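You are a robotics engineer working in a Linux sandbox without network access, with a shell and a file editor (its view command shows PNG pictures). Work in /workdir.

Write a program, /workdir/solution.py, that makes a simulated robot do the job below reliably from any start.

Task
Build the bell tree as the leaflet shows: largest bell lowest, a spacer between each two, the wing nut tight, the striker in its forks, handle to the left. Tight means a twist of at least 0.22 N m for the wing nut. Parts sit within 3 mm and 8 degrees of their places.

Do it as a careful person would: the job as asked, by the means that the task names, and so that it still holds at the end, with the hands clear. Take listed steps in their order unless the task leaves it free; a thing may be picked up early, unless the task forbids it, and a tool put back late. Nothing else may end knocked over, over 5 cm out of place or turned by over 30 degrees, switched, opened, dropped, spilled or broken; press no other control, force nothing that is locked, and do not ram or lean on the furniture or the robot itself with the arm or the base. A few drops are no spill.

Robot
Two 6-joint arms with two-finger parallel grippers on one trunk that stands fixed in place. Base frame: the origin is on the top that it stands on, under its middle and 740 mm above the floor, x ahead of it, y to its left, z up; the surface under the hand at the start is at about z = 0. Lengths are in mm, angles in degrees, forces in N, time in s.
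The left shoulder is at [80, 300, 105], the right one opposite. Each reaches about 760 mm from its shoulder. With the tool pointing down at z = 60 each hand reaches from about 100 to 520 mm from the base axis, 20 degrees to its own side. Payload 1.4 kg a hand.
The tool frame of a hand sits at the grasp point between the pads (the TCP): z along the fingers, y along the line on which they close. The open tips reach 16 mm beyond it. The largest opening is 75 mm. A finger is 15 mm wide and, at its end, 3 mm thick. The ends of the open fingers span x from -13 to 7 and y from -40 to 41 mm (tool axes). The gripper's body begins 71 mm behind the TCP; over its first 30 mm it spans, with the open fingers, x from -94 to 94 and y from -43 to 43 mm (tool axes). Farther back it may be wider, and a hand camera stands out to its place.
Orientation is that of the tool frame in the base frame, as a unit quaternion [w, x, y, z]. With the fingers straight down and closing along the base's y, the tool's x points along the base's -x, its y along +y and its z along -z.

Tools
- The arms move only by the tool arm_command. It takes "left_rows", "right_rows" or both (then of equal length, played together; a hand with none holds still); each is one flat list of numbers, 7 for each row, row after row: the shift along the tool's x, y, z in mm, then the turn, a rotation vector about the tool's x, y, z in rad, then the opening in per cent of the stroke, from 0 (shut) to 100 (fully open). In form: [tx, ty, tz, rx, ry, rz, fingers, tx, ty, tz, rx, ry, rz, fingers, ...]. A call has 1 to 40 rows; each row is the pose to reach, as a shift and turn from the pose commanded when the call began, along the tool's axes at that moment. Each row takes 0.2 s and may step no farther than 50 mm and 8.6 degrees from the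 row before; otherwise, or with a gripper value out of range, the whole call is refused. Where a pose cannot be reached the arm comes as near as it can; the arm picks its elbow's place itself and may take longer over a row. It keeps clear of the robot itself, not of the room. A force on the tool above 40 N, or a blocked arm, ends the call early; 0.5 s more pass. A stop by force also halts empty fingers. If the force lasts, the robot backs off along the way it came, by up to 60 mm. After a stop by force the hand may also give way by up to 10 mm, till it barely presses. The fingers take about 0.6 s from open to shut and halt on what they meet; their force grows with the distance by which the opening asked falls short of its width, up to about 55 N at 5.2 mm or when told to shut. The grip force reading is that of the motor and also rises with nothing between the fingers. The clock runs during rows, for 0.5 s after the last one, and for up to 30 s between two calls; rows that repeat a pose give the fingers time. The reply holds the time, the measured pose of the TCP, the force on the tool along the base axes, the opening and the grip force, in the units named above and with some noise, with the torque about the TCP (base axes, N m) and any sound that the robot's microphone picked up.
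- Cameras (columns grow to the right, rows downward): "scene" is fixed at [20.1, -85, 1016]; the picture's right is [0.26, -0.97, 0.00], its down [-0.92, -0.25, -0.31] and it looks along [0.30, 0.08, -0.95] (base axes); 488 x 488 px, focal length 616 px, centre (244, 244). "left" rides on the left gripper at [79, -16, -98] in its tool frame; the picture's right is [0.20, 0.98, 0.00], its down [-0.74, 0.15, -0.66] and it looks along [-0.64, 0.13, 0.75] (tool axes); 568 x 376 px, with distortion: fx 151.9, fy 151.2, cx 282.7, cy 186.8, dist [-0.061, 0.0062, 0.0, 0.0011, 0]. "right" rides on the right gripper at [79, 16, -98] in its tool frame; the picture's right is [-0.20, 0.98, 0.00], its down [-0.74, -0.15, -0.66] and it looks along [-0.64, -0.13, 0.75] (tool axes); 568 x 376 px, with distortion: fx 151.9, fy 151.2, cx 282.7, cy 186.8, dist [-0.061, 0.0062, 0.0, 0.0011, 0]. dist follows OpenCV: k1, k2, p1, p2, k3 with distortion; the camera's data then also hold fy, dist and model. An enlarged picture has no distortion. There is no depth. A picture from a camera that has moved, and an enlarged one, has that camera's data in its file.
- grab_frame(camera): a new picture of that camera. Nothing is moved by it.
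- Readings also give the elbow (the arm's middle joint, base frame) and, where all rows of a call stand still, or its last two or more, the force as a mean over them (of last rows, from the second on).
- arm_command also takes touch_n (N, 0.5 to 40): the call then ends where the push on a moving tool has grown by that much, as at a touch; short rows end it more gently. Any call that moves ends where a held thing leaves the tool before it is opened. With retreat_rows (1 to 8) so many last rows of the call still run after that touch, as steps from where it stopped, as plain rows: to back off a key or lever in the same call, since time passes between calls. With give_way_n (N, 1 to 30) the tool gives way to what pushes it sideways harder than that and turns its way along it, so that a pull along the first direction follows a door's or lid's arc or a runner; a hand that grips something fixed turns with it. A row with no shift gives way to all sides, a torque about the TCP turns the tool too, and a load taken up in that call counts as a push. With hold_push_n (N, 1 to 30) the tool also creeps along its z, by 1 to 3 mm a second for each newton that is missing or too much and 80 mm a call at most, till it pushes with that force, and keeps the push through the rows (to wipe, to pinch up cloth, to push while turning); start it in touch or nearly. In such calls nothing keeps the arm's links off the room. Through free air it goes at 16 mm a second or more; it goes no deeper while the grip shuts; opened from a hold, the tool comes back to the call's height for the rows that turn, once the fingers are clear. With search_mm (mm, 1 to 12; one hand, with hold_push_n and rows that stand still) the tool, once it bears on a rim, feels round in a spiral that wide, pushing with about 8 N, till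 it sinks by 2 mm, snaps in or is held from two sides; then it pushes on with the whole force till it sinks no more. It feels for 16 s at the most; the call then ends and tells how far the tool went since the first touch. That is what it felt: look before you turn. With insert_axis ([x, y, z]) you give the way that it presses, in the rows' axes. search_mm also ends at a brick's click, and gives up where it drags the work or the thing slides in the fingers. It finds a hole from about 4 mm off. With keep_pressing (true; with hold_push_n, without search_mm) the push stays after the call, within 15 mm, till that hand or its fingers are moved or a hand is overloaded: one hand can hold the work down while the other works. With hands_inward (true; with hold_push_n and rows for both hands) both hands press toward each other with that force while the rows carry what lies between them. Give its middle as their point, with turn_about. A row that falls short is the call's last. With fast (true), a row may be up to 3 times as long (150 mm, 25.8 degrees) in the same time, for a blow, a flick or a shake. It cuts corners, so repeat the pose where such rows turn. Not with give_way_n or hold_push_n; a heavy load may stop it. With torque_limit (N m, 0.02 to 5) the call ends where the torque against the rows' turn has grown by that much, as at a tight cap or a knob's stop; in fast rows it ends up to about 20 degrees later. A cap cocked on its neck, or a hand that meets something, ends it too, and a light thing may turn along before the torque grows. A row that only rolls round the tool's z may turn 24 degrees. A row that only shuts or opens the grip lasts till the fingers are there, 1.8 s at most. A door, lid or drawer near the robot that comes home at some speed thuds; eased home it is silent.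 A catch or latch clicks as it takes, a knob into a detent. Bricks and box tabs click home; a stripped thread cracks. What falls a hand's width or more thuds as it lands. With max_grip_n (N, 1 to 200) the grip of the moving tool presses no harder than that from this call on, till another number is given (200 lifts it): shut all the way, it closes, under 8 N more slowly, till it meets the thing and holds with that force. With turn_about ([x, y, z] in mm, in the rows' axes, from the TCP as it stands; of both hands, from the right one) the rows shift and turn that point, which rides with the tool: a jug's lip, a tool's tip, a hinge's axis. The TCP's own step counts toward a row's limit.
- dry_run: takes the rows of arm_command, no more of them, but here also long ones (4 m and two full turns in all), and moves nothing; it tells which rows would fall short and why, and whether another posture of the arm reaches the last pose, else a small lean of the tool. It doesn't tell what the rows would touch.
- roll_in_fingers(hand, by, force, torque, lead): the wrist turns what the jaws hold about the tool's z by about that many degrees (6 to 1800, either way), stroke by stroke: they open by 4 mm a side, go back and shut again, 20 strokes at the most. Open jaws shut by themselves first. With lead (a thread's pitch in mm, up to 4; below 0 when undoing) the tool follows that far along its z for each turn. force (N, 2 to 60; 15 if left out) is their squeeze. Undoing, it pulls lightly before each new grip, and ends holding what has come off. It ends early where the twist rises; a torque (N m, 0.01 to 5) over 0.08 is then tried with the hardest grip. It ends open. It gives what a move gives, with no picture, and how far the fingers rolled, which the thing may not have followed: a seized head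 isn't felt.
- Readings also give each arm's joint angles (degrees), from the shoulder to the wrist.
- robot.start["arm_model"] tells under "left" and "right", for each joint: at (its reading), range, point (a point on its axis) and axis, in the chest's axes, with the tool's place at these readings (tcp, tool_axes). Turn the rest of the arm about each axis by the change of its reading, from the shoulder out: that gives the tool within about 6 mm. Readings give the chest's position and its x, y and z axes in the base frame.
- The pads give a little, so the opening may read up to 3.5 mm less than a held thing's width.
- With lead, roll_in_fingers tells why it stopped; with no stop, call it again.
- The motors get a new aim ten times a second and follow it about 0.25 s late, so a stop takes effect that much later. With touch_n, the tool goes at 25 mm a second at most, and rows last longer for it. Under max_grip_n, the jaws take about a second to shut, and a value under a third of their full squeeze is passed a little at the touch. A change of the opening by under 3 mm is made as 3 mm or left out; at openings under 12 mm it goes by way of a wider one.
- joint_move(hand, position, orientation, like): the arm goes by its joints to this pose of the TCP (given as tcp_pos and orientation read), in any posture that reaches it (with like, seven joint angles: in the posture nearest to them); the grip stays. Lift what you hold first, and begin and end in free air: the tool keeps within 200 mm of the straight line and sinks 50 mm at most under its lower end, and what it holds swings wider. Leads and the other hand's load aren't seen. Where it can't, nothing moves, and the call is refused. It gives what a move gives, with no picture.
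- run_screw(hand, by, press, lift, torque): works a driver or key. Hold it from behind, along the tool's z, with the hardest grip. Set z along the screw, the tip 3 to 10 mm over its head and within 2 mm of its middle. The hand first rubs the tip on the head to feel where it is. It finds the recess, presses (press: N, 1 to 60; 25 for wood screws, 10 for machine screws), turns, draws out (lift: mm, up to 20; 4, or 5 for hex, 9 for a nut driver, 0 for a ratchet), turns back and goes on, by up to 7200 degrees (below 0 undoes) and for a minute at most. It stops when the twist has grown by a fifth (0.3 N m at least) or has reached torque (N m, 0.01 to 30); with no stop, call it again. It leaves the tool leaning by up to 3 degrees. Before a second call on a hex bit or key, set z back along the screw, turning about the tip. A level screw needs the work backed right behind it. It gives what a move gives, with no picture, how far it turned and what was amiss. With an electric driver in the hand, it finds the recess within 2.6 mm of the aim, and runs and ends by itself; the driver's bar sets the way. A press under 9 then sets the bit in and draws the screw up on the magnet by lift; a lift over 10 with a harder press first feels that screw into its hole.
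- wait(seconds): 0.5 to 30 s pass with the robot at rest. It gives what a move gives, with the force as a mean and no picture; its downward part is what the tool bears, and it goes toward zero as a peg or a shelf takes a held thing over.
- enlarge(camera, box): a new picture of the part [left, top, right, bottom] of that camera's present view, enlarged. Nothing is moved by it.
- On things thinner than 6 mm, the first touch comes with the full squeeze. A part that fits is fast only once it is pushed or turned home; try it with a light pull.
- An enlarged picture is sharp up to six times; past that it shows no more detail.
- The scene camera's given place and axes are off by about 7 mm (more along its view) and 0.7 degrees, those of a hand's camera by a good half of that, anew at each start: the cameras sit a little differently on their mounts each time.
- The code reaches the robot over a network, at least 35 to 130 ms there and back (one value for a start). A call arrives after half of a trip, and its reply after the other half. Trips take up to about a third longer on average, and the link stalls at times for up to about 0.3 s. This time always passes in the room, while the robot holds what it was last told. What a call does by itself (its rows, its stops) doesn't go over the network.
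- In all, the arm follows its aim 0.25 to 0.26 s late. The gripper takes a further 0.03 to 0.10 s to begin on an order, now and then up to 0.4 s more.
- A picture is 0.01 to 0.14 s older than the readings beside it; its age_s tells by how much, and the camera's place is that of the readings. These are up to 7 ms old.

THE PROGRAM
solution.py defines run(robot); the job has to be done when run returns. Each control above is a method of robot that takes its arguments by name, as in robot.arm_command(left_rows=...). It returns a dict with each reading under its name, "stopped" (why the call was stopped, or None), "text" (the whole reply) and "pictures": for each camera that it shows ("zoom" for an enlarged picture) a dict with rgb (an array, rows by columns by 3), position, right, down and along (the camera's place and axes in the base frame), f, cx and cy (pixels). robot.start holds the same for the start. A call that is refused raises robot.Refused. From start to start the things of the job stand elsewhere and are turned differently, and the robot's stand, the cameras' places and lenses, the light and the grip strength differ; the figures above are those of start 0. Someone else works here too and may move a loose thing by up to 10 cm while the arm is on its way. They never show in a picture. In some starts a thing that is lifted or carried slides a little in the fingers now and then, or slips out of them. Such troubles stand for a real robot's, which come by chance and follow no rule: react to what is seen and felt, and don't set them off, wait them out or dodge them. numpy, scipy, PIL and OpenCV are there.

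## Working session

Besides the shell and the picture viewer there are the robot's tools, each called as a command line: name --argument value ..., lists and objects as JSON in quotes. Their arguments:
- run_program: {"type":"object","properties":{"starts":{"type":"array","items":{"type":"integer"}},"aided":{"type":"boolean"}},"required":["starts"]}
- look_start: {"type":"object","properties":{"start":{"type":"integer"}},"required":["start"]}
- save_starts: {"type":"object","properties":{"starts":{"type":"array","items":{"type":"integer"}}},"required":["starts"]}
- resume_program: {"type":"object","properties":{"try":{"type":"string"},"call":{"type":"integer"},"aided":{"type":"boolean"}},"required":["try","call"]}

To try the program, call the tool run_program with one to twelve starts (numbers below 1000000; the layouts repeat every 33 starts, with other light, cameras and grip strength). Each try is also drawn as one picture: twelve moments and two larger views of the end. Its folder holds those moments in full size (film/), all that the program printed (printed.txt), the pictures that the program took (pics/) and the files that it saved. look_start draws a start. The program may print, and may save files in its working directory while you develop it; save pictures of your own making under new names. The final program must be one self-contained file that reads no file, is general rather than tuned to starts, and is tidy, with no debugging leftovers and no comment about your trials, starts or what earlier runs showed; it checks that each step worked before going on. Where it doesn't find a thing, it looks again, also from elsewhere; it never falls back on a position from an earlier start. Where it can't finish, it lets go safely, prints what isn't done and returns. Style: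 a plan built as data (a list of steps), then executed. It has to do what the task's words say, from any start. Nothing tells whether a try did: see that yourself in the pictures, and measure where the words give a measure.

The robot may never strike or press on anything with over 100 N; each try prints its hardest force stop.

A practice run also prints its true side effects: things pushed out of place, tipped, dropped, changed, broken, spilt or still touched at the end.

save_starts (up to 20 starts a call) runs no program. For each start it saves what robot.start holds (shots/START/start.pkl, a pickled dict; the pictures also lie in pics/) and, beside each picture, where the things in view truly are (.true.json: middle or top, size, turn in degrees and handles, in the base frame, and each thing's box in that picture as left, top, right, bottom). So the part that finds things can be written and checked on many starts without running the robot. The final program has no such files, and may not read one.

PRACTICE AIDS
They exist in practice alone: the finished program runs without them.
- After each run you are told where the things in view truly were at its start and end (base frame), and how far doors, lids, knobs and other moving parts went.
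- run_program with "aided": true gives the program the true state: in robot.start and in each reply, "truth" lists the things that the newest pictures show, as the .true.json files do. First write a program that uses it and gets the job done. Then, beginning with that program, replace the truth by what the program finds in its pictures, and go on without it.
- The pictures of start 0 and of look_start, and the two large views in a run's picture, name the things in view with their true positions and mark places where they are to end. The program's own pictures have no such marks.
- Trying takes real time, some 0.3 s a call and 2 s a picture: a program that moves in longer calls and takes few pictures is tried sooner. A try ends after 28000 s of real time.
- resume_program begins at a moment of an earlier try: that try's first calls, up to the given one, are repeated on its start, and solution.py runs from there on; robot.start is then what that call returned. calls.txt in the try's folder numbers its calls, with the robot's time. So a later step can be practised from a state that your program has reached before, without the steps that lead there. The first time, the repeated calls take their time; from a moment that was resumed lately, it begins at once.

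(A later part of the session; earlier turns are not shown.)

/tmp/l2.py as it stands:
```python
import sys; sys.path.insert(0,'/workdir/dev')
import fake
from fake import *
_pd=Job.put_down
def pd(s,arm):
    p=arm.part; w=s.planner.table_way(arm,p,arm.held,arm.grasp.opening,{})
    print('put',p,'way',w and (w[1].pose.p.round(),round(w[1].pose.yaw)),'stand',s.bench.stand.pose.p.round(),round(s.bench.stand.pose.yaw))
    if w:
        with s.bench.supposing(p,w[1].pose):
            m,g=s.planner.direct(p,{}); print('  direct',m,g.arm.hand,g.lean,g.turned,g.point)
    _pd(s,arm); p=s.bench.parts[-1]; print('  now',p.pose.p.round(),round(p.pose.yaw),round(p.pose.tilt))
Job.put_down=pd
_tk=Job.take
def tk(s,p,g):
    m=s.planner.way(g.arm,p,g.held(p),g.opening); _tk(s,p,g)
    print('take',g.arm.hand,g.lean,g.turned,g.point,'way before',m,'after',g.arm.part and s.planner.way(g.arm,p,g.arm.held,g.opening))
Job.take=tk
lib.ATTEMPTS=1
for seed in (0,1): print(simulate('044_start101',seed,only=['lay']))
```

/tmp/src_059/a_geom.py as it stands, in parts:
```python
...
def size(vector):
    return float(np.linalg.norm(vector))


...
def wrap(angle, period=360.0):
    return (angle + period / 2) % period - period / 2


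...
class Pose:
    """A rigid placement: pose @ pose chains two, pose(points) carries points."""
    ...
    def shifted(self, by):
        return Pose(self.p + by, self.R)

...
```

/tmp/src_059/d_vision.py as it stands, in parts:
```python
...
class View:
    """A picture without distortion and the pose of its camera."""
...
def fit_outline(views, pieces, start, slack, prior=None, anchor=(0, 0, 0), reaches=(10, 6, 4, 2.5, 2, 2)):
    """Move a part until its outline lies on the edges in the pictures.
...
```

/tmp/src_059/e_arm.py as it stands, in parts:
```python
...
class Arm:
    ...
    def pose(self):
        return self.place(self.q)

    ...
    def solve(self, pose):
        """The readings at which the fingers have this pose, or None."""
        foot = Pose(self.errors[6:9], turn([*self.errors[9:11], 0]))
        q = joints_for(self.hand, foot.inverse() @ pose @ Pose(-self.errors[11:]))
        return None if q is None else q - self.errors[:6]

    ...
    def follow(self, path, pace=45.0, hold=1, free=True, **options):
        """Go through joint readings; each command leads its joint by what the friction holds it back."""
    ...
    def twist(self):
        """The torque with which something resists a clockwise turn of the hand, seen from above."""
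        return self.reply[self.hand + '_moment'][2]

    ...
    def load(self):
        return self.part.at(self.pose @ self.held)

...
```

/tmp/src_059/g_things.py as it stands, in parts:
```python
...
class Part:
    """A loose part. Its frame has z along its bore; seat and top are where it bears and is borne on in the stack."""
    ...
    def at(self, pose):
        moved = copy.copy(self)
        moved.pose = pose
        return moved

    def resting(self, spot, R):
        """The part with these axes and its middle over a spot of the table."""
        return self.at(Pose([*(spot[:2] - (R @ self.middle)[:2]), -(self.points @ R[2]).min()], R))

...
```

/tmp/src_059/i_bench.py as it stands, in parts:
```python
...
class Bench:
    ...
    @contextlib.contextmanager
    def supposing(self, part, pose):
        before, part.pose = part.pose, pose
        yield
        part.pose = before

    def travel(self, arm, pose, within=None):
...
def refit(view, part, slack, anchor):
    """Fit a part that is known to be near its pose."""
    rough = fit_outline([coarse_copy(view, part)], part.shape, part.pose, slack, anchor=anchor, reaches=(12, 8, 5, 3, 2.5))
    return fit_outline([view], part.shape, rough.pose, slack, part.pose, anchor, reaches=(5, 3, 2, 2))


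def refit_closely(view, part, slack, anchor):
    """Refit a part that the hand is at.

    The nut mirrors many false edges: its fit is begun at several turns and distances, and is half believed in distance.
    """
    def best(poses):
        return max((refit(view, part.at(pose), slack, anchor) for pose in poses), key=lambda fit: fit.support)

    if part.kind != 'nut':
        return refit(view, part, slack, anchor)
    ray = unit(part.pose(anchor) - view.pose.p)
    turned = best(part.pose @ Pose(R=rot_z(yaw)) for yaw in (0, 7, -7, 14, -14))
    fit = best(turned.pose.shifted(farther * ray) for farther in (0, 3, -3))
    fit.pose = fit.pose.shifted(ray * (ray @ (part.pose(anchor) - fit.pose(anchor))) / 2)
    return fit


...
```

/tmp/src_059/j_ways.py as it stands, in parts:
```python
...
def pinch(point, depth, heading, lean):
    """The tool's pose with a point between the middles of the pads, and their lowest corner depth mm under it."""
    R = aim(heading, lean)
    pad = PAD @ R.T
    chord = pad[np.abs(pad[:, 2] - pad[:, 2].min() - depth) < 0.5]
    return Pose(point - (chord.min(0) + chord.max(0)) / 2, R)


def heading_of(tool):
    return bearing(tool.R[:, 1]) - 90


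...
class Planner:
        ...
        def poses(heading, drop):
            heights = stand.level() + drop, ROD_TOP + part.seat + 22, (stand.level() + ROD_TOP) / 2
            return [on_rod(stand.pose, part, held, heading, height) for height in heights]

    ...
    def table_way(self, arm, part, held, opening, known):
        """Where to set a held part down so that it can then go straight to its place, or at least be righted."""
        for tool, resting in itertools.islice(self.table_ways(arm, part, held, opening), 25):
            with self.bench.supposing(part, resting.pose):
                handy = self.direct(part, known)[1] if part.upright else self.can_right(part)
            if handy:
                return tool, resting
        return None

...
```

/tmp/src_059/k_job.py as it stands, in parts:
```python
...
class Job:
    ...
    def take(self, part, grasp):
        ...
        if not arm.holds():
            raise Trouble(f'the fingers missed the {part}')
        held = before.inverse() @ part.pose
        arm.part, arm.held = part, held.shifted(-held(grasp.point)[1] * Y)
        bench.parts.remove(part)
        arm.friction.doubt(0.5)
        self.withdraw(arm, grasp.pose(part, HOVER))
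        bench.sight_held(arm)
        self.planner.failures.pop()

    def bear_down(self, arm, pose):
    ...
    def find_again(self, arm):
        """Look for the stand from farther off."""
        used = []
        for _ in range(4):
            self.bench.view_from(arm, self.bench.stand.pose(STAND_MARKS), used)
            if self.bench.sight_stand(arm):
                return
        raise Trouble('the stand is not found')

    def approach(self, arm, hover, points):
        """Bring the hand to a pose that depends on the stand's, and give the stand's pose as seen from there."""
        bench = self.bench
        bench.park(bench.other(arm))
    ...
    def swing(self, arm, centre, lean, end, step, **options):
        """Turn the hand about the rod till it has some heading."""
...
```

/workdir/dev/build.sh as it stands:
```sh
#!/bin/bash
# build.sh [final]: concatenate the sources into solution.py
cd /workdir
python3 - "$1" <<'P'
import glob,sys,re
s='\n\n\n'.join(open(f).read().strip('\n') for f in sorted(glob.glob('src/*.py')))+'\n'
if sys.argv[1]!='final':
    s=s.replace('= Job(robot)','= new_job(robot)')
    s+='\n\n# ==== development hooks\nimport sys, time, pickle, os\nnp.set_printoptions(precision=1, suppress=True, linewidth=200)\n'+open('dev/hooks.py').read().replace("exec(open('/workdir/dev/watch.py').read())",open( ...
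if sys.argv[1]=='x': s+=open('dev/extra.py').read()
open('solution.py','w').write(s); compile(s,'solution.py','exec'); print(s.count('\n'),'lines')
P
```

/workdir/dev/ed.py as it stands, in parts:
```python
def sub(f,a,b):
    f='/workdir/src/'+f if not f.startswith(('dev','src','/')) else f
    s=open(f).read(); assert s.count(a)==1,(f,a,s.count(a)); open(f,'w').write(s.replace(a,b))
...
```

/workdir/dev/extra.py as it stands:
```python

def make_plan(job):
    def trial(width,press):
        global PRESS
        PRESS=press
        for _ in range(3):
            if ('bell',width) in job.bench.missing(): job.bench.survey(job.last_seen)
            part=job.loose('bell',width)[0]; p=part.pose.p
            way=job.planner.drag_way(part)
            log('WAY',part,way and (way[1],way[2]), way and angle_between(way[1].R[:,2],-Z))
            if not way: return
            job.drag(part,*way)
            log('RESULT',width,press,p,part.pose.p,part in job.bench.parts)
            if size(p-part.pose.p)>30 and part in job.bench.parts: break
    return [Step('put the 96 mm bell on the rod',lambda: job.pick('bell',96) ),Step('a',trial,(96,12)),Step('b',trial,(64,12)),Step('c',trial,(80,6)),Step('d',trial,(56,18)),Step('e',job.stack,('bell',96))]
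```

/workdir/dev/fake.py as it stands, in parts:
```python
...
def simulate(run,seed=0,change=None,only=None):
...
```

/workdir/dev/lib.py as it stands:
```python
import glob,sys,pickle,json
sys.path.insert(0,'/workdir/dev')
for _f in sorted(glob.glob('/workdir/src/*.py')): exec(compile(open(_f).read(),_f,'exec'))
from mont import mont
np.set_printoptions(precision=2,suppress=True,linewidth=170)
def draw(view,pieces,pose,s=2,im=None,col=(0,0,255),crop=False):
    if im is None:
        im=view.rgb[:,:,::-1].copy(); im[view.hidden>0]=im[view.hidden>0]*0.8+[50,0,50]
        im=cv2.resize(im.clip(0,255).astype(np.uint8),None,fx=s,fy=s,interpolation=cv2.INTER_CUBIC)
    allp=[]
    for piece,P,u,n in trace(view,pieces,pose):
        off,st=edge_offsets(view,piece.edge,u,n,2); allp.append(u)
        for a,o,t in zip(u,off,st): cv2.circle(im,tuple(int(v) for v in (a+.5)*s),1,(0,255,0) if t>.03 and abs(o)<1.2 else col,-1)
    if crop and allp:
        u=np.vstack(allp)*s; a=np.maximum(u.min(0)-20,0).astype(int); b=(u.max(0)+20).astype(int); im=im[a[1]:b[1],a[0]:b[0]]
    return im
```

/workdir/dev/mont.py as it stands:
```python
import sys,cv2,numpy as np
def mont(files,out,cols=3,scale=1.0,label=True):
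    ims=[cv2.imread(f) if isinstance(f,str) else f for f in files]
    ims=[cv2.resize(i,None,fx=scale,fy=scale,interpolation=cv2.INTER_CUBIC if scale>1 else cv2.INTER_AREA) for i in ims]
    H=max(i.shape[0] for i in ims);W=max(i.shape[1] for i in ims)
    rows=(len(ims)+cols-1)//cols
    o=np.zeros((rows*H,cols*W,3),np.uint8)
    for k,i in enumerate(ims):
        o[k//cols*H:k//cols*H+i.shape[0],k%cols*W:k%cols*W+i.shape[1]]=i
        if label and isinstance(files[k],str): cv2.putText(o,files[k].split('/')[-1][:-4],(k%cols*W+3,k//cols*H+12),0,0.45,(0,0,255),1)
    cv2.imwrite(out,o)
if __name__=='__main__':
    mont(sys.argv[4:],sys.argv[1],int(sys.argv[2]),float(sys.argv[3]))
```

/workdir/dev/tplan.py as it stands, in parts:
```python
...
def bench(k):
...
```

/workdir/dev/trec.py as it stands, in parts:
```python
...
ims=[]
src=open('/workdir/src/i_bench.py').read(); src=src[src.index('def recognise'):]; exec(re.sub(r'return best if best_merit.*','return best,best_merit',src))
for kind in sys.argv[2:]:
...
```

View /tmp/m.png

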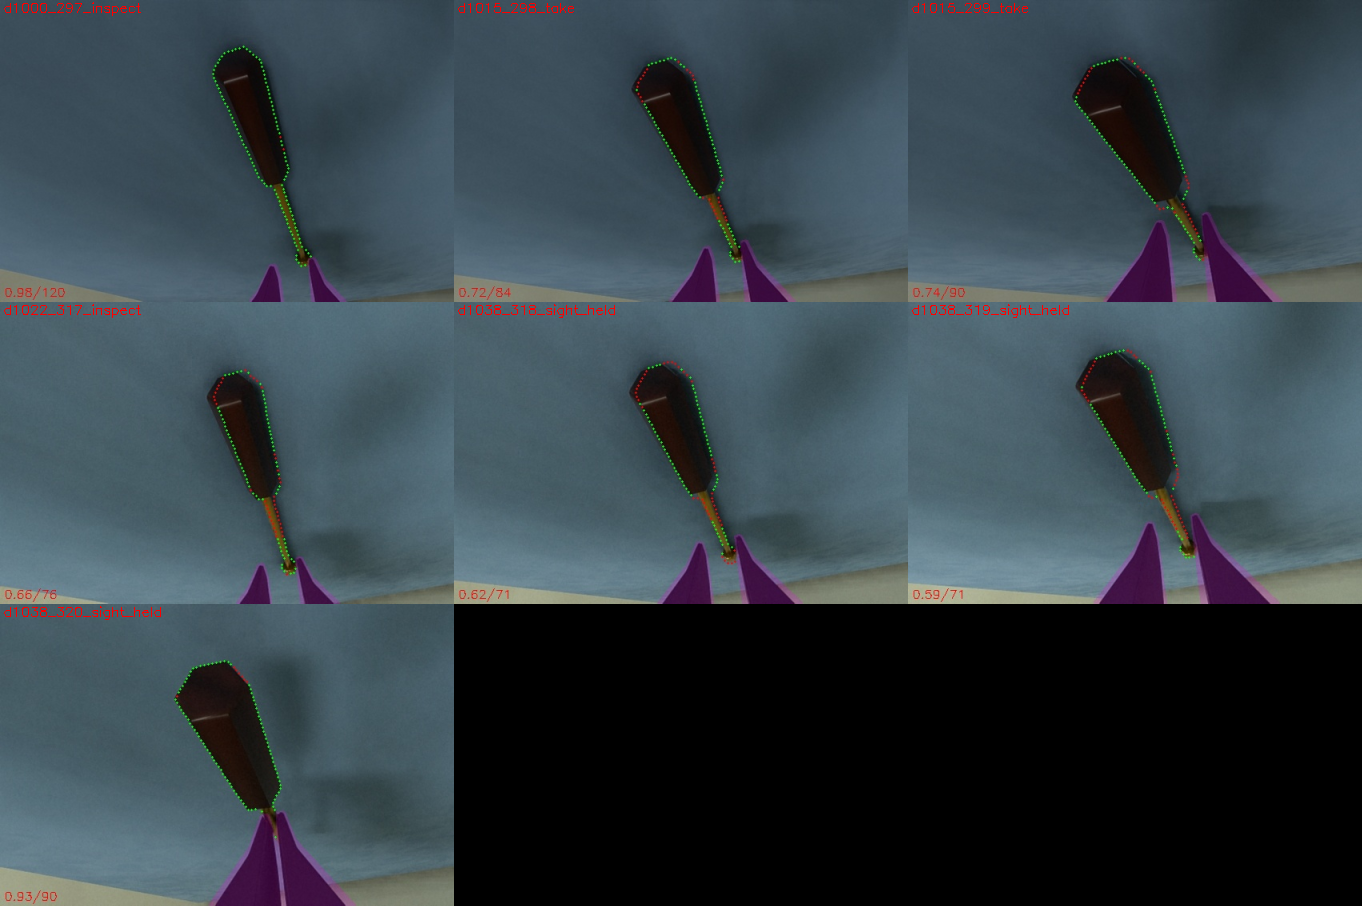

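```bash
cd /workdir; cat > /tmp/st.py <<'P'
import sys; sys.path.insert(0,'/workdir/dev')
from lib import *
import pickle,glob,time
np.set_printoptions(precision=1,suppress=True,linewidth=200)
def lv(d):
    v=View(dict(rgb=d['rgb'],f=d['f'],cx=d['c'][0]+.5,cy=d['c'][1]+.5),Pose(d['p'],d['R'])); v.hidden=d['hidden']; return v
for f in sorted(glob.glob('runs/05[179]_start*/refit*.pkl')):
    if int(f[-8:-4])<850: continue
    d=pickle.load(open(f,'rb')); k,w,p,R=d['part']
    if k!='striker': continue
    part=Part(k,Pose(p,R),w); v=lv(d['view']); a=d['anchor']; sl=d['slack']
    f0=refit(v,part,sl,a)
    if f0.support>.86: continue
    out=[]
    held=sl[0]<3
    if held: continue
    for by in ((0,2,0),(0,-2,0),(0,0,-3),(0,2,-3),(0,-2,-3),(0,4,-3),(0,-4,-3)):
        g=refit(v,part.at(part.pose.shifted(R@np.array(by))),sl,a); out.append((round(g.support,2),g.pose(a)))
    g=fit_outline([v],part.shape,part.pose,sl,anchor=a,reaches=(5,3,2,2)); out.append((round(g.support,2),g.pose(a)))
    b=max(out,key=lambda o:o[0])
    print(f[5:],'prior',part.pose(a),'old %.2f'%f0.support,f0.pose(a),'|',[float(o[0]) for o in out],b[1])
P
OMP_NUM_THREADS=1 python3 /tmp/st.py
```

```text
051_start136/refit1237.pkl prior [ 528.1 -441.6    9.5] old 0.70 [ 527.9 -442.5    9.7] | [0.67, 0.67, 0.67, 0.67, 0.69, 0.69, 0.7, 0.68] [ 528.  -442.5    9.7]
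051_start136/refit1239.pkl prior [ 527.9 -442.5    9.7] old 0.73 [ 527.1 -441.2   11.7] | [0.73, 0.73, 0.74, 0.73, 0.73, 0.74, 0.76, 0.74] [ 528.6 -444.9    7. ]
051_start154/refit1101.pkl prior [144.8 -97.6  12.5] old 0.54 [145.  -95.7   9.1] | [0.56, 0.56, 0.99, 0.99, 0.99, 0.99, 0.99, 0.99] [145.  -96.4   9.8]
051_start160/refit1113.pkl prior [ 173.7 -177.9    9.2] old 0.55 [ 173.6 -175.4    7.2] | [0.55, 0.55, 1.0, 1.0, 1.0, 1.0, 1.0, 1.0] [ 173.4 -178.2    9.1]
051_start160/refit1115.pkl prior [ 173.6 -175.4    7.2] old 0.71 [ 172.4 -176.3    7.5] | [0.74, 0.57, 0.57, 0.57, 0.54, 0.6, 0.43, 1.0] [ 173.  -176.9    7.7]
057_start201/refit0975.pkl prior [ 352.8 -545.3   10. ] old 0.85 [ 352.4 -546.     8.9] | [0.83, 0.84, 0.83, 0.83, 0.83, 0.36, 0.85, 0.85] [ 352.4 -546.     8.8]
057_start202/refit1009.pkl prior [ 529.8 -441.4    9.9] old 0.68 [ 529.5 -443.3    9.3] | [0.68, 0.68, 0.69, 0.68, 0.69, 0.69, 0.68, 0.68] [ 529.6 -443.3    9.2]
057_start202/refit1011.pkl prior [ 529.5 -443.3    9.3] old 0.67 [ 527.6 -441.6   11.7] | [0.68, 0.84, 0.66, 0.67, 0.71, 0.38, 0.83, 0.68] [ 529.9 -445.6    8.3]
057_start204/refit1005.pkl prior [ 129.6 -125.2   15.2] old 0.79 [ 130.4 -128.    13.8] | [0.87, 0.8, 0.82, 0.86, 0.88, 0.85, 0.89, 0.81] [ 131.2 -129.6    9.2]
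057_start232/refit1123.pkl prior [ 244.4 -183.5    9.3] old 0.59 [ 245.  -181.9    7.6] | [0.59, 0.58, 0.6, 0.59, 0.58, 1.0, 0.57, 1.0] [ 244.8 -183.8    9.1]
057_start232/refit1125.pkl prior [ 245.  -181.9    7.6] old 0.61 [ 243.8 -181.9    7.9] | [0.52, 0.61, 0.58, 0.65, 0.58, 0.61, 0.45, 0.75] [ 244.8 -182.6    8.6]
059_start235/refit1002.pkl prior [ 527.3 -442.6   10.4] old 0.72 [ 526.8 -441.    11.5] | [0.72, 0.72, 0.69, 0.72, 0.7, 0.72, 0.72, 0.97] [ 526.9 -442.6    9.8]
059_start235/refit1006.pkl prior [ 526.8 -441.    11.5] old 0.74 [ 525.8 -437.6   14.1] | [0.72, 0.98, 0.71, 0.73, 0.98, 0.74, 0.98, 0.98] [ 527.5 -442.1   10. ]
059_start236/refit1025.pkl prior [ 570.2 -462.8   13.6] old 0.62 [ 568.8 -460.9   15.7] | [0.62, 0.6, 0.64, 0.62, 0.63, 0.63, 0.97, 0.61] [ 569.1 -464.5   11. ]
059_start236/refit1027.pkl prior [ 568.8 -460.9   15.7] old 0.59 [ 568.4 -457.5   15. ] | [0.58, 0.94, 0.6, 0.59, 0.94, 0.6, 0.94, 0.49] [ 569.  -462.3   10.8]
059_start247/refit1147.pkl prior [ 151.2 -127.7    9. ] old 0.84 [ 151.9 -128.6    8.6] | [0.85, 0.85, 0.84, 0.85, 0.84, 0.85, 0.85, 0.86] [ 151.9 -128.6    8.6]
059_start247/refit1149.pkl prior [ 151.9 -128.6    8.6] old 0.80 [ 151.4 -129.1    8.4] | [0.8, 0.79, 0.8, 0.79, 0.79, 0.8, 0.8, 0.79] [ 151.4 -129.1    8.4]
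059_start257/refit1042.pkl prior [ 462.  -499.2   10.1] old 0.71 [ 463.1 -491.8   15.9] | [0.69, 0.79, 0.72, 0.72, 0.79, 0.72, 0.25, 0.89] [ 462.4 -498.6   11.2]
059_start257/refit1044.pkl prior [ 463.1 -491.8   15.9] old 0.62 [ 465.2 -490.6   17. ] | [0.62, 0.82, 0.71, 0.64, 0.86, 0.66, 0.86, 0.54] [ 460.9 -493.8    6.6]
```

```bash
cd /workdir; cat > /tmp/e3.py <<'P'
import sys; sys.path.insert(0,'dev')
from ed import *
sub('src/i_bench.py','''    The nut mirrors many false edges: its fit is begun at several turns and distances, and is half believed in distance.
    """
    def best(poses):
        return max((refit(view, part.at(pose), slack, anchor) for pose in poses), key=lambda fit: fit.support)

    if part.kind != 'nut':
''','''    The striker's shadow and the nut's mirroring faces make false edges, so their fits are begun at several poses.
    The nut's fit is only half believed in distance.
    """
    def best(poses, *others):
        return max([*others, *(refit(view, part.at(pose), slack, anchor) for pose in poses)], key=lambda fit: fit.support)

    if part.kind == 'striker':
        fit = best([part.pose], fit_outline([view], part.shape, part.pose, slack, anchor=anchor, reaches=(5, 3, 2, 2)))
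        lower = [part.pose @ Pose([0, aside * slack[1], -0.75 * slack[2]]) for aside in (-0.5, 0, 0.5)]
        return fit if fit.support > 0.85 else best(lower, fit)
    if part.kind != 'nut':
''')
sub('src/i_bench.py','''    def supposing(self, part, pose):
        before, part.pose = part.pose, pose
        yield
        part.pose = before
''','''    def supposing(self, arm, part, pose):
        """Plan for a while as if an arm had set a part down at a pose."""
        before, part.pose, arm.part = (part.pose, arm.part), pose, None
        try:
            yield
        finally:
            part.pose, arm.part = before
''')
sub('src/j_ways.py',"self.bench.supposing(part, resting.pose)","self.bench.supposing(arm, part, resting.pose)")
sub('src/k_job.py','''        self.planner.failures.pop()
        if part.upright or''','''        if size(resting.pose.p - part.pose.p) > 20:
            self.planner.failures.pop()
        if part.upright or''')
sub('src/k_job.py','''        for _ in range(4):
            if self.swing(arm, centre, lean, low, 3, free=False, torque_limit=0.2):
                self.running_twists.append(arm.twist())
                break
            twists = [0.0]
            for heading in np.arange(low + wrap(heading_of(arm.pose) - low) - 3, low - 2, -3):
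                arm.follow([arm.solve(pinch(centre, 5, heading, lean))], hold=2, free=False)
                twists.append(arm.twist() - np.median(self.running_twists))
''','''        width = arm.opening
        for _ in range(4):
            if self.swing(arm, centre, lean, low, 3, free=False, torque_limit=0.2):
                self.running_twists.append(arm.twist())
                break
            twists = [0.0]
            for heading in np.arange(low + wrap(heading_of(arm.pose) - low) - 3, low - 2, -3):
                if abs(arm.opening - width) > 2.5:
                    return False
                arm.follow([arm.solve(pinch(centre, 5, heading, lean))], hold=2, free=False)
                twists.append(arm.twist() - np.median(self.running_twists))
''')
P
python3 /tmp/e3.py; cat > /tmp/st2.py <<'P'
import sys; sys.path.insert(0,'/workdir/dev')
from lib import *
import pickle,glob,time
np.set_printoptions(precision=1,suppress=True,linewidth=200)
def lv(d):
    v=View(dict(rgb=d['rgb'],f=d['f'],cx=d['c'][0]+.5,cy=d['c'][1]+.5),Pose(d['p'],d['R'])); v.hidden=d['hidden']; return v
n=0
for f in sorted(glob.glob('runs/05[179]_start*/refit*.pkl')):
    if int(f[-8:-4])<850: continue
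    d=pickle.load(open(f,'rb')); k,w,p,R=d['part']
    if k!='striker': continue
    part=Part(k,Pose(p,R),w); v=lv(d['view']); a=d['anchor']; sl=d['slack']; n+=1
    f0=refit(v,part,sl,a); g=refit_closely(v,part,sl,a)
    if size(f0.pose(a)-g.pose(a))>0.7: print(f[5:],'held' if sl[0]<3 else 'table','old %.2f/%d'%(f0.support,f0.count),f0.pose(a)-part.pose(a),'new %.2f/%d'%(g.support,g.count),g.pose(a)-part.pose(a))
print(n)
P
OMP_NUM_THREADS=1 python3 /tmp/st2.py & OMP_NUM_THREADS=1 BERTH=-10 timeout 500 python3 /tmp/l2.py; wait
```

```text
take left 5 0 [-76.  -0.  -0.] way before (None, None) after (None, None)
put striker way (array([180.,   0.,   7.]), -113) stand [311. 115.   0.] 97
Could not yet : Bench.supposing() missing 1 required positional argument: 'pose'.
FAIL 044_start101 L2 s0 |lay l5x-76 6s
take left 5 0 [-76.  -0.  -0.] way before (None, None) after (None, None)
put striker way (array([180.,  -0.,   7.]), -113) stand [311. 115.   0.] 97
Could not yet : Bench.supposing() missing 1 required positional argument: 'pose'.
FAIL 044_start101 L2 s1 |lay l5x-76 5s
051_start136/refit1239.pkl table old 0.73/83 [-0.8  1.3  2. ] new 0.76/87 [ 0.7 -2.4 -2.7]
051_start136/refit1258.pkl table old 0.96/110 [ 1.1 -1.1 -1.6] new 0.99/112 [-0.2 -0.2 -0.1]
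051_start152/refit0927.pkl table old 0.96/108 [-0.9 -0.6 -1. ] new 0.99/112 [-0.6 -1.1 -1.5]
051_start154/refit1101.pkl table old 0.54/53 [ 0.2  2.  -3.4] new 0.99/99 [ 0.1  0.8 -2.2]
051_start156/refit1057.pkl held old 0.80/70 [ 0.4  0.  -0.4] new 0.85/74 [ 0.6 -0.   0.4]
051_start160/refit1113.pkl table old 0.55/54 [-0.   2.5 -2.1] new 1.00/91 [-0.3 -0.7  0.3]
051_start160/refit1115.pkl table old 0.71/20 [-1.3 -0.9  0.4] new 1.00/28 [-0.6 -1.5  0.6]
051_start161/refit1350.pkl held old 0.53/46 [-0.2  0.1 -1.1] new 0.56/49 [ 0.1 -0.2  0.5]
051_start164/refit1148.pkl held old 0.72/58 [0.1 0.1 0.1] new 0.75/59 [0.1 0.1 1.1]
057_start202/refit1011.pkl table old 0.67/84 [-2.   1.8  2.5] new 0.83/102 [ 0.3 -2.3 -1. ]
057_start204/refit1005.pkl table old 0.79/95 [ 0.8 -2.8 -1.3] new 0.89/103 [ 1.6 -4.3 -6. ]
057_start211/refit1051.pkl held old 0.74/73 [-0.3  0.1 -0.6] new 0.74/74 [ 0.2 -0.1  0.7]
057_start224/refit1216.pkl table old 0.88/63 [ 0.5 -0.9 -1.5] new 0.89/63 [ 1.  -2.1 -1.8]
057_start232/refit1123.pkl table old 0.59/57 [ 0.5  1.7 -1.7] new 1.00/88 [ 0.3 -0.4  0.1]
057_start232/refit1125.pkl table old 0.61/17 [-1.2 -0.   0.4] new 0.75/62 [-0.2 -0.8  1. ]
059_start235/refit1002.pkl table old 0.72/84 [-0.5  1.7  1. ] new 0.97/113 [-0.4  0.1 -0.6]
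059_start235/refit1006.pkl table old 0.74/90 [-1.   3.3  2.6] new 0.98/118 [ 0.8 -1.1 -1.5]
059_start235/refit1063.pkl table old 0.93/103 [ 2.3 -0.  -0.2] new 0.97/109 [1.  0.7 0.9]
059_start236/refit1025.pkl table old 0.62/71 [-1.3  1.9  2.1] new 0.97/110 [-1.1 -1.7 -2.6]
059_start236/refit1027.pkl table old 0.59/71 [-0.4  3.4 -0.7] new 0.94/114 [ 0.1 -1.4 -4.9]
059_start244/refit0960.pkl held old 0.79/81 [-0.4  0.1 -0.8] new 0.79/81 [ 0.1 -0.2  0.5]
059_start247/refit1163.pkl held old 0.62/61 [ 0.1 -0.  -0.3] new 0.68/67 [ 0.9 -0.3  0.7]
059_start251/refit1068.pkl table old 0.94/102 [-1.9  0.4  1.3] new 0.97/107 [-1.5 -0.5  0.9]
059_start257/refit1042.pkl table old 0.71/83 [1.1 7.4 5.8] new 0.89/105 [0.3 0.6 1.1]
059_start257/refit1044.pkl table old 0.62/75 [2.1 1.1 1.1] new 0.86/101 [-2.2 -2.  -9.4]
059_start257/refit1055.pkl held old 0.93/105 [-0.5  0.3 -1. ] new 0.93/106 [ 0.9 -0.   0.2]
059_start265/refit1167.pkl held old 0.74/58 [-0.3  0.1 -0.6] new 0.88/15 [-1.6  0.1  1. ]
190
```

```bash
cd /workdir; sed -i 's/s.bench.supposing(p,w/s.bench.supposing(arm,p,w/' /tmp/l2.py; OMP_NUM_THREADS=1 BERTH=-10 timeout 200 python3 /tmp/l2.py; cp /tmp/fa.txt /tmp/fa_old.txt; cp /tmp/fb.txt /tmp/fb_old.txt
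cat > /tmp/fonly.py <<'P'
import sys; sys.path.insert(0,'/workdir/dev')
from fake import *
lib.ATTEMPTS=2
for run in sys.argv[1:]: print(simulate(run,2,only=['lay','start the','spacer on the 64','spacer on the 72']),flush=True)
P
L=($(cat /tmp/layouts.txt)); A=""; B=""; for i in ${!L[@]}; do if ((i%2)); then A="$A ${L[i]}"; else B="$B ${L[i]}"; fi; done
(OMP_NUM_THREADS=1 BERTH=-10 nohup python3 /tmp/fonly.py $A > /tmp/fa.txt 2>&1 &) ; (OMP_NUM_THREADS=1 BERTH=-10 nohup python3 /tmp/fonly.py $B > /tmp/fb.txt 2>&1 &); sleep 480; cat /tmp/fa.txt /tmp/fb.txt | cut -c1-200
```

```text
take left 5 0 [-76.  -0.  -0.] way before (None, None) after (None, None)
put striker way (array([180.,   0.,   7.]), -113) stand [311. 115.   0.] 97
  direct 22.681289753104394 left -10 0 [62.  0.  0.]
  now [176.  -1.   7.] -113 0
take left -10 0 [62.  0.  0.] way before (np.float64(-2.249841529669167), 10) after (np.float64(0.9590899302933007), 10)
ok   044_start101 L2 s0 |lay l5x-76 PUT l-10x62 16s
take left 5 0 [-76.  -0.  -0.] way before (None, None) after (None, None)
put striker way (array([180.,  -0.,   7.]), -113) stand [311. 115.   0.] 97
  direct 22.659783403936267 left -10 0 [62.  0.  0.]
  now [181.   2.   7.] -113 0
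take left -10 0 [62.  0.  0.] way before (np.float64(-2.249841529653473), 10) after (np.float64(0.7740404609792222), 10)
ok   044_start101 L2 s1 |lay l5x-76 PUT l-10x62 15s
ok   044_start100 L1 s2 |s r35 |s l-34 PUT r30 |start l42 PUT r40 |lay r20x-76 62s
ok   044_start102 L3 s2 |s r30 |s r30 |start r45 |lay r35x0 29s
ok   044_start104 L5 s2 |s r30 |s r25 |start r45 |lay r35x0 27s
ok   049_start139 L7 s2 |s r35 |s l45 |start r35 |lay r5x-76 PUT r-10x-76 33s
ok   049_start141 L9 s2 |s l30 |s l30 |start l45 |lay r-10x62 23s
ok   051_start143 L11 s2 |s l25 |s l35 |start l40 |lay l35x-76 30s
ok   040_start46 L13 s2 |s l30 |s l30 |start l30 |lay r20x62 21s
ok   049_start147 L15 s2 |s r25 |s r35 |start l0 PUT r30 |lay r20x0 25s
ok   049_start149 L17 s2 |s l30 |s l30 |start r40 |lay r20x62 23s
ok   049_start151 L19 s2 |s l30 |s l30 |start l35 |lay l5x-76 PUT l35x0 23s
ok   042_start54 L21 s2 |s r30 |s r-12 PUT r30 |start l-32 PUT r45 |lay r5x-76 PUT r20x0 39s
ok   051_start155 L23 s2 |s l30 |s r40 |start l40 |lay r35x62 26s
ok   042_start58 L25 s2 |s l35 |s l0 PUT l35 |start l-32 PUT l35 |lay l35x0 41s
ok   042_start60 L27 s2 |s r35 |s r35 |start r42 PUT r40 |lay r20x-76 PUT r5x0 32s
ok   051_start161 L29 s2 |s r30 |s r30 |start r40 |lay r5x-76 PUT r20x15 31s
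ok   051_start132 L0 s2 |s l30 |s l-12 l-24s PUT l30 |start l42 PUT l40 |lay r20x-76 82s
ok   044_start101 L2 s2 |s l30 |s l-12 PUT l30 |start l-34 PUT l40 |lay l5x-76 PUT l-10x62 55s
ok   051_start136 L4 s2 |s r30 |s r25 |start l42 PUT r45 |lay r35x0 PUT r5x62 33s
ok   044_start105 L6 s2 |s l30 |s l30 |start l40 |lay l35x15 25s
ok   049_start140 L8 s2 |s r30 |s r30 |start r40 |lay r5x-76 PUT r20x0 39s
ok   049_start142 L10 s2 |s r35 |s r25 |start r40 |lay r5x62 29s
ok   049_start144 L12 s2 |s l30 |s l30 |start l45 |lay r-25x15 23s
ok   049_start146 L14 s2 |s r30 |s r30 |start r35 |lay r35x15 15s
ok   049_start148 L16 s2 |s l30 |s l30 |start l45 |lay r35x15 20s
ok   049_start150 L18 s2 |s r30 |s l45 |start l45 |lay r-10x15 21s
ok   051_start152 L20 s2 |s l-24 PUT l30 |s l-12b-14s PUT l30 |start l35 |lay l5x-76 PUT l5x62 63s
ok   051_start154 L22 s2 |s l30 |s l30 |start l45 |lay r20x-76 24s
ok   051_start156 L24 s2 |s l30 |s l30 |start l40 |lay r-25x-76 PUT r20x15 30s
```

```bash
cd /workdir; for d in runs/05[179]_start*; do [ -f $d/log.txt ] && { echo -n "$(basename $d) L$(( ${d##*start} % 33 )): "; awk '/STEP lay/{t=1} t&&/sight_fitted -> </{for(i=1;i<=NF;i++) if($i ~ /^t[0-9]+>/) printf "%s ",$i}' $d/log.txt; echo; }; done; cat /tmp/fa.txt /tmp/fb.txt | cut -c1-4 | sort | uniq -c; tail -qn3 /tmp/fa.txt /tmp/fb.txt
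```

```text
051_start132 L0: 
051_start136 L4: t49> t61> t43> t10> t12> 
051_start143 L11: 
051_start152 L20: t11> t47> t5> 
051_start154 L22: t34> t1> t6> t6> t4> 
051_start155 L23: t22> t27> t29> 
051_start156 L24: t33> t32> t32> 
051_start160 L28: t10> t5> t7> 
051_start161 L29: t33> t5> t14> t33> t41> 
051_start162 L30: t12> t8> t4> 
051_start164 L32: t30> t19> t22> 
057_start201 L3: t32> t28> t30> t29> t30> 
057_start202 L4: t20> t8> t4> t43> 
057_start203 L5: t18> t16> t29> t21> t30> 
057_start204 L6: t6> t8> t6> t18> t6> 
057_start211 L13: t45> t16> t43> t26> t26> 
057_start219 L21: t29> t32> t29> t33> t35> 
057_start223 L25: t33> t34> t29> 
057_start224 L26: t23> t24> t30> 
057_start225 L27: 
057_start229 L31: 
057_start231 L0: t8> t48> t13> 
057_start232 L1: t5> t0> t5> t57> t40> 
059_start235 L4: t1> t11> t13> 
059_start236 L5: t21> t14> t21> t5> t9> 
059_start239 L8: t29> t29> t30> t43> t19> t15> t44> 
059_start240 L9: t31> t34> t23> t18> t40> t32> t33> 
059_start244 L13: t41> t14> t13> t48> t46> 
059_start247 L16: t29> t28> t29> t39> t16> 
059_start250 L19: t23> t25> t27> t21> t5> t29> t22> 
059_start251 L20: t13> t1> t3> 
059_start257 L26: t23> t24> t18> t18> t32> 
059_start258 L27: t35> t34> t31> 
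059_start265 L1: t8> t12> t12> t11> t11> 
     28 ok  
ok   042_start58 L25 s2 |s l35 |s l0 PUT l35 |start l-32 PUT l35 |lay l35x0 41s
ok   042_start60 L27 s2 |s r35 |s r35 |start r42 PUT r40 |lay r20x-76 PUT r5x0 32s
ok   051_start161 L29 s2 |s r30 |s r30 |start r40 |lay r5x-76 PUT r20x15 31s
ok   051_start152 L20 s2 |s l-24 PUT l30 |s l-12b-14s PUT l30 |start l35 |lay l5x-76 PUT l5x62 63s
ok   051_start154 L22 s2 |s l30 |s l30 |start l45 |lay r20x-76 24s
ok   051_start156 L24 s2 |s l30 |s l30 |start l40 |lay r-25x-76 PUT r20x15 30s
```

```bash
cd /workdir; dev/build.sh
```

```text
2703 lines
```

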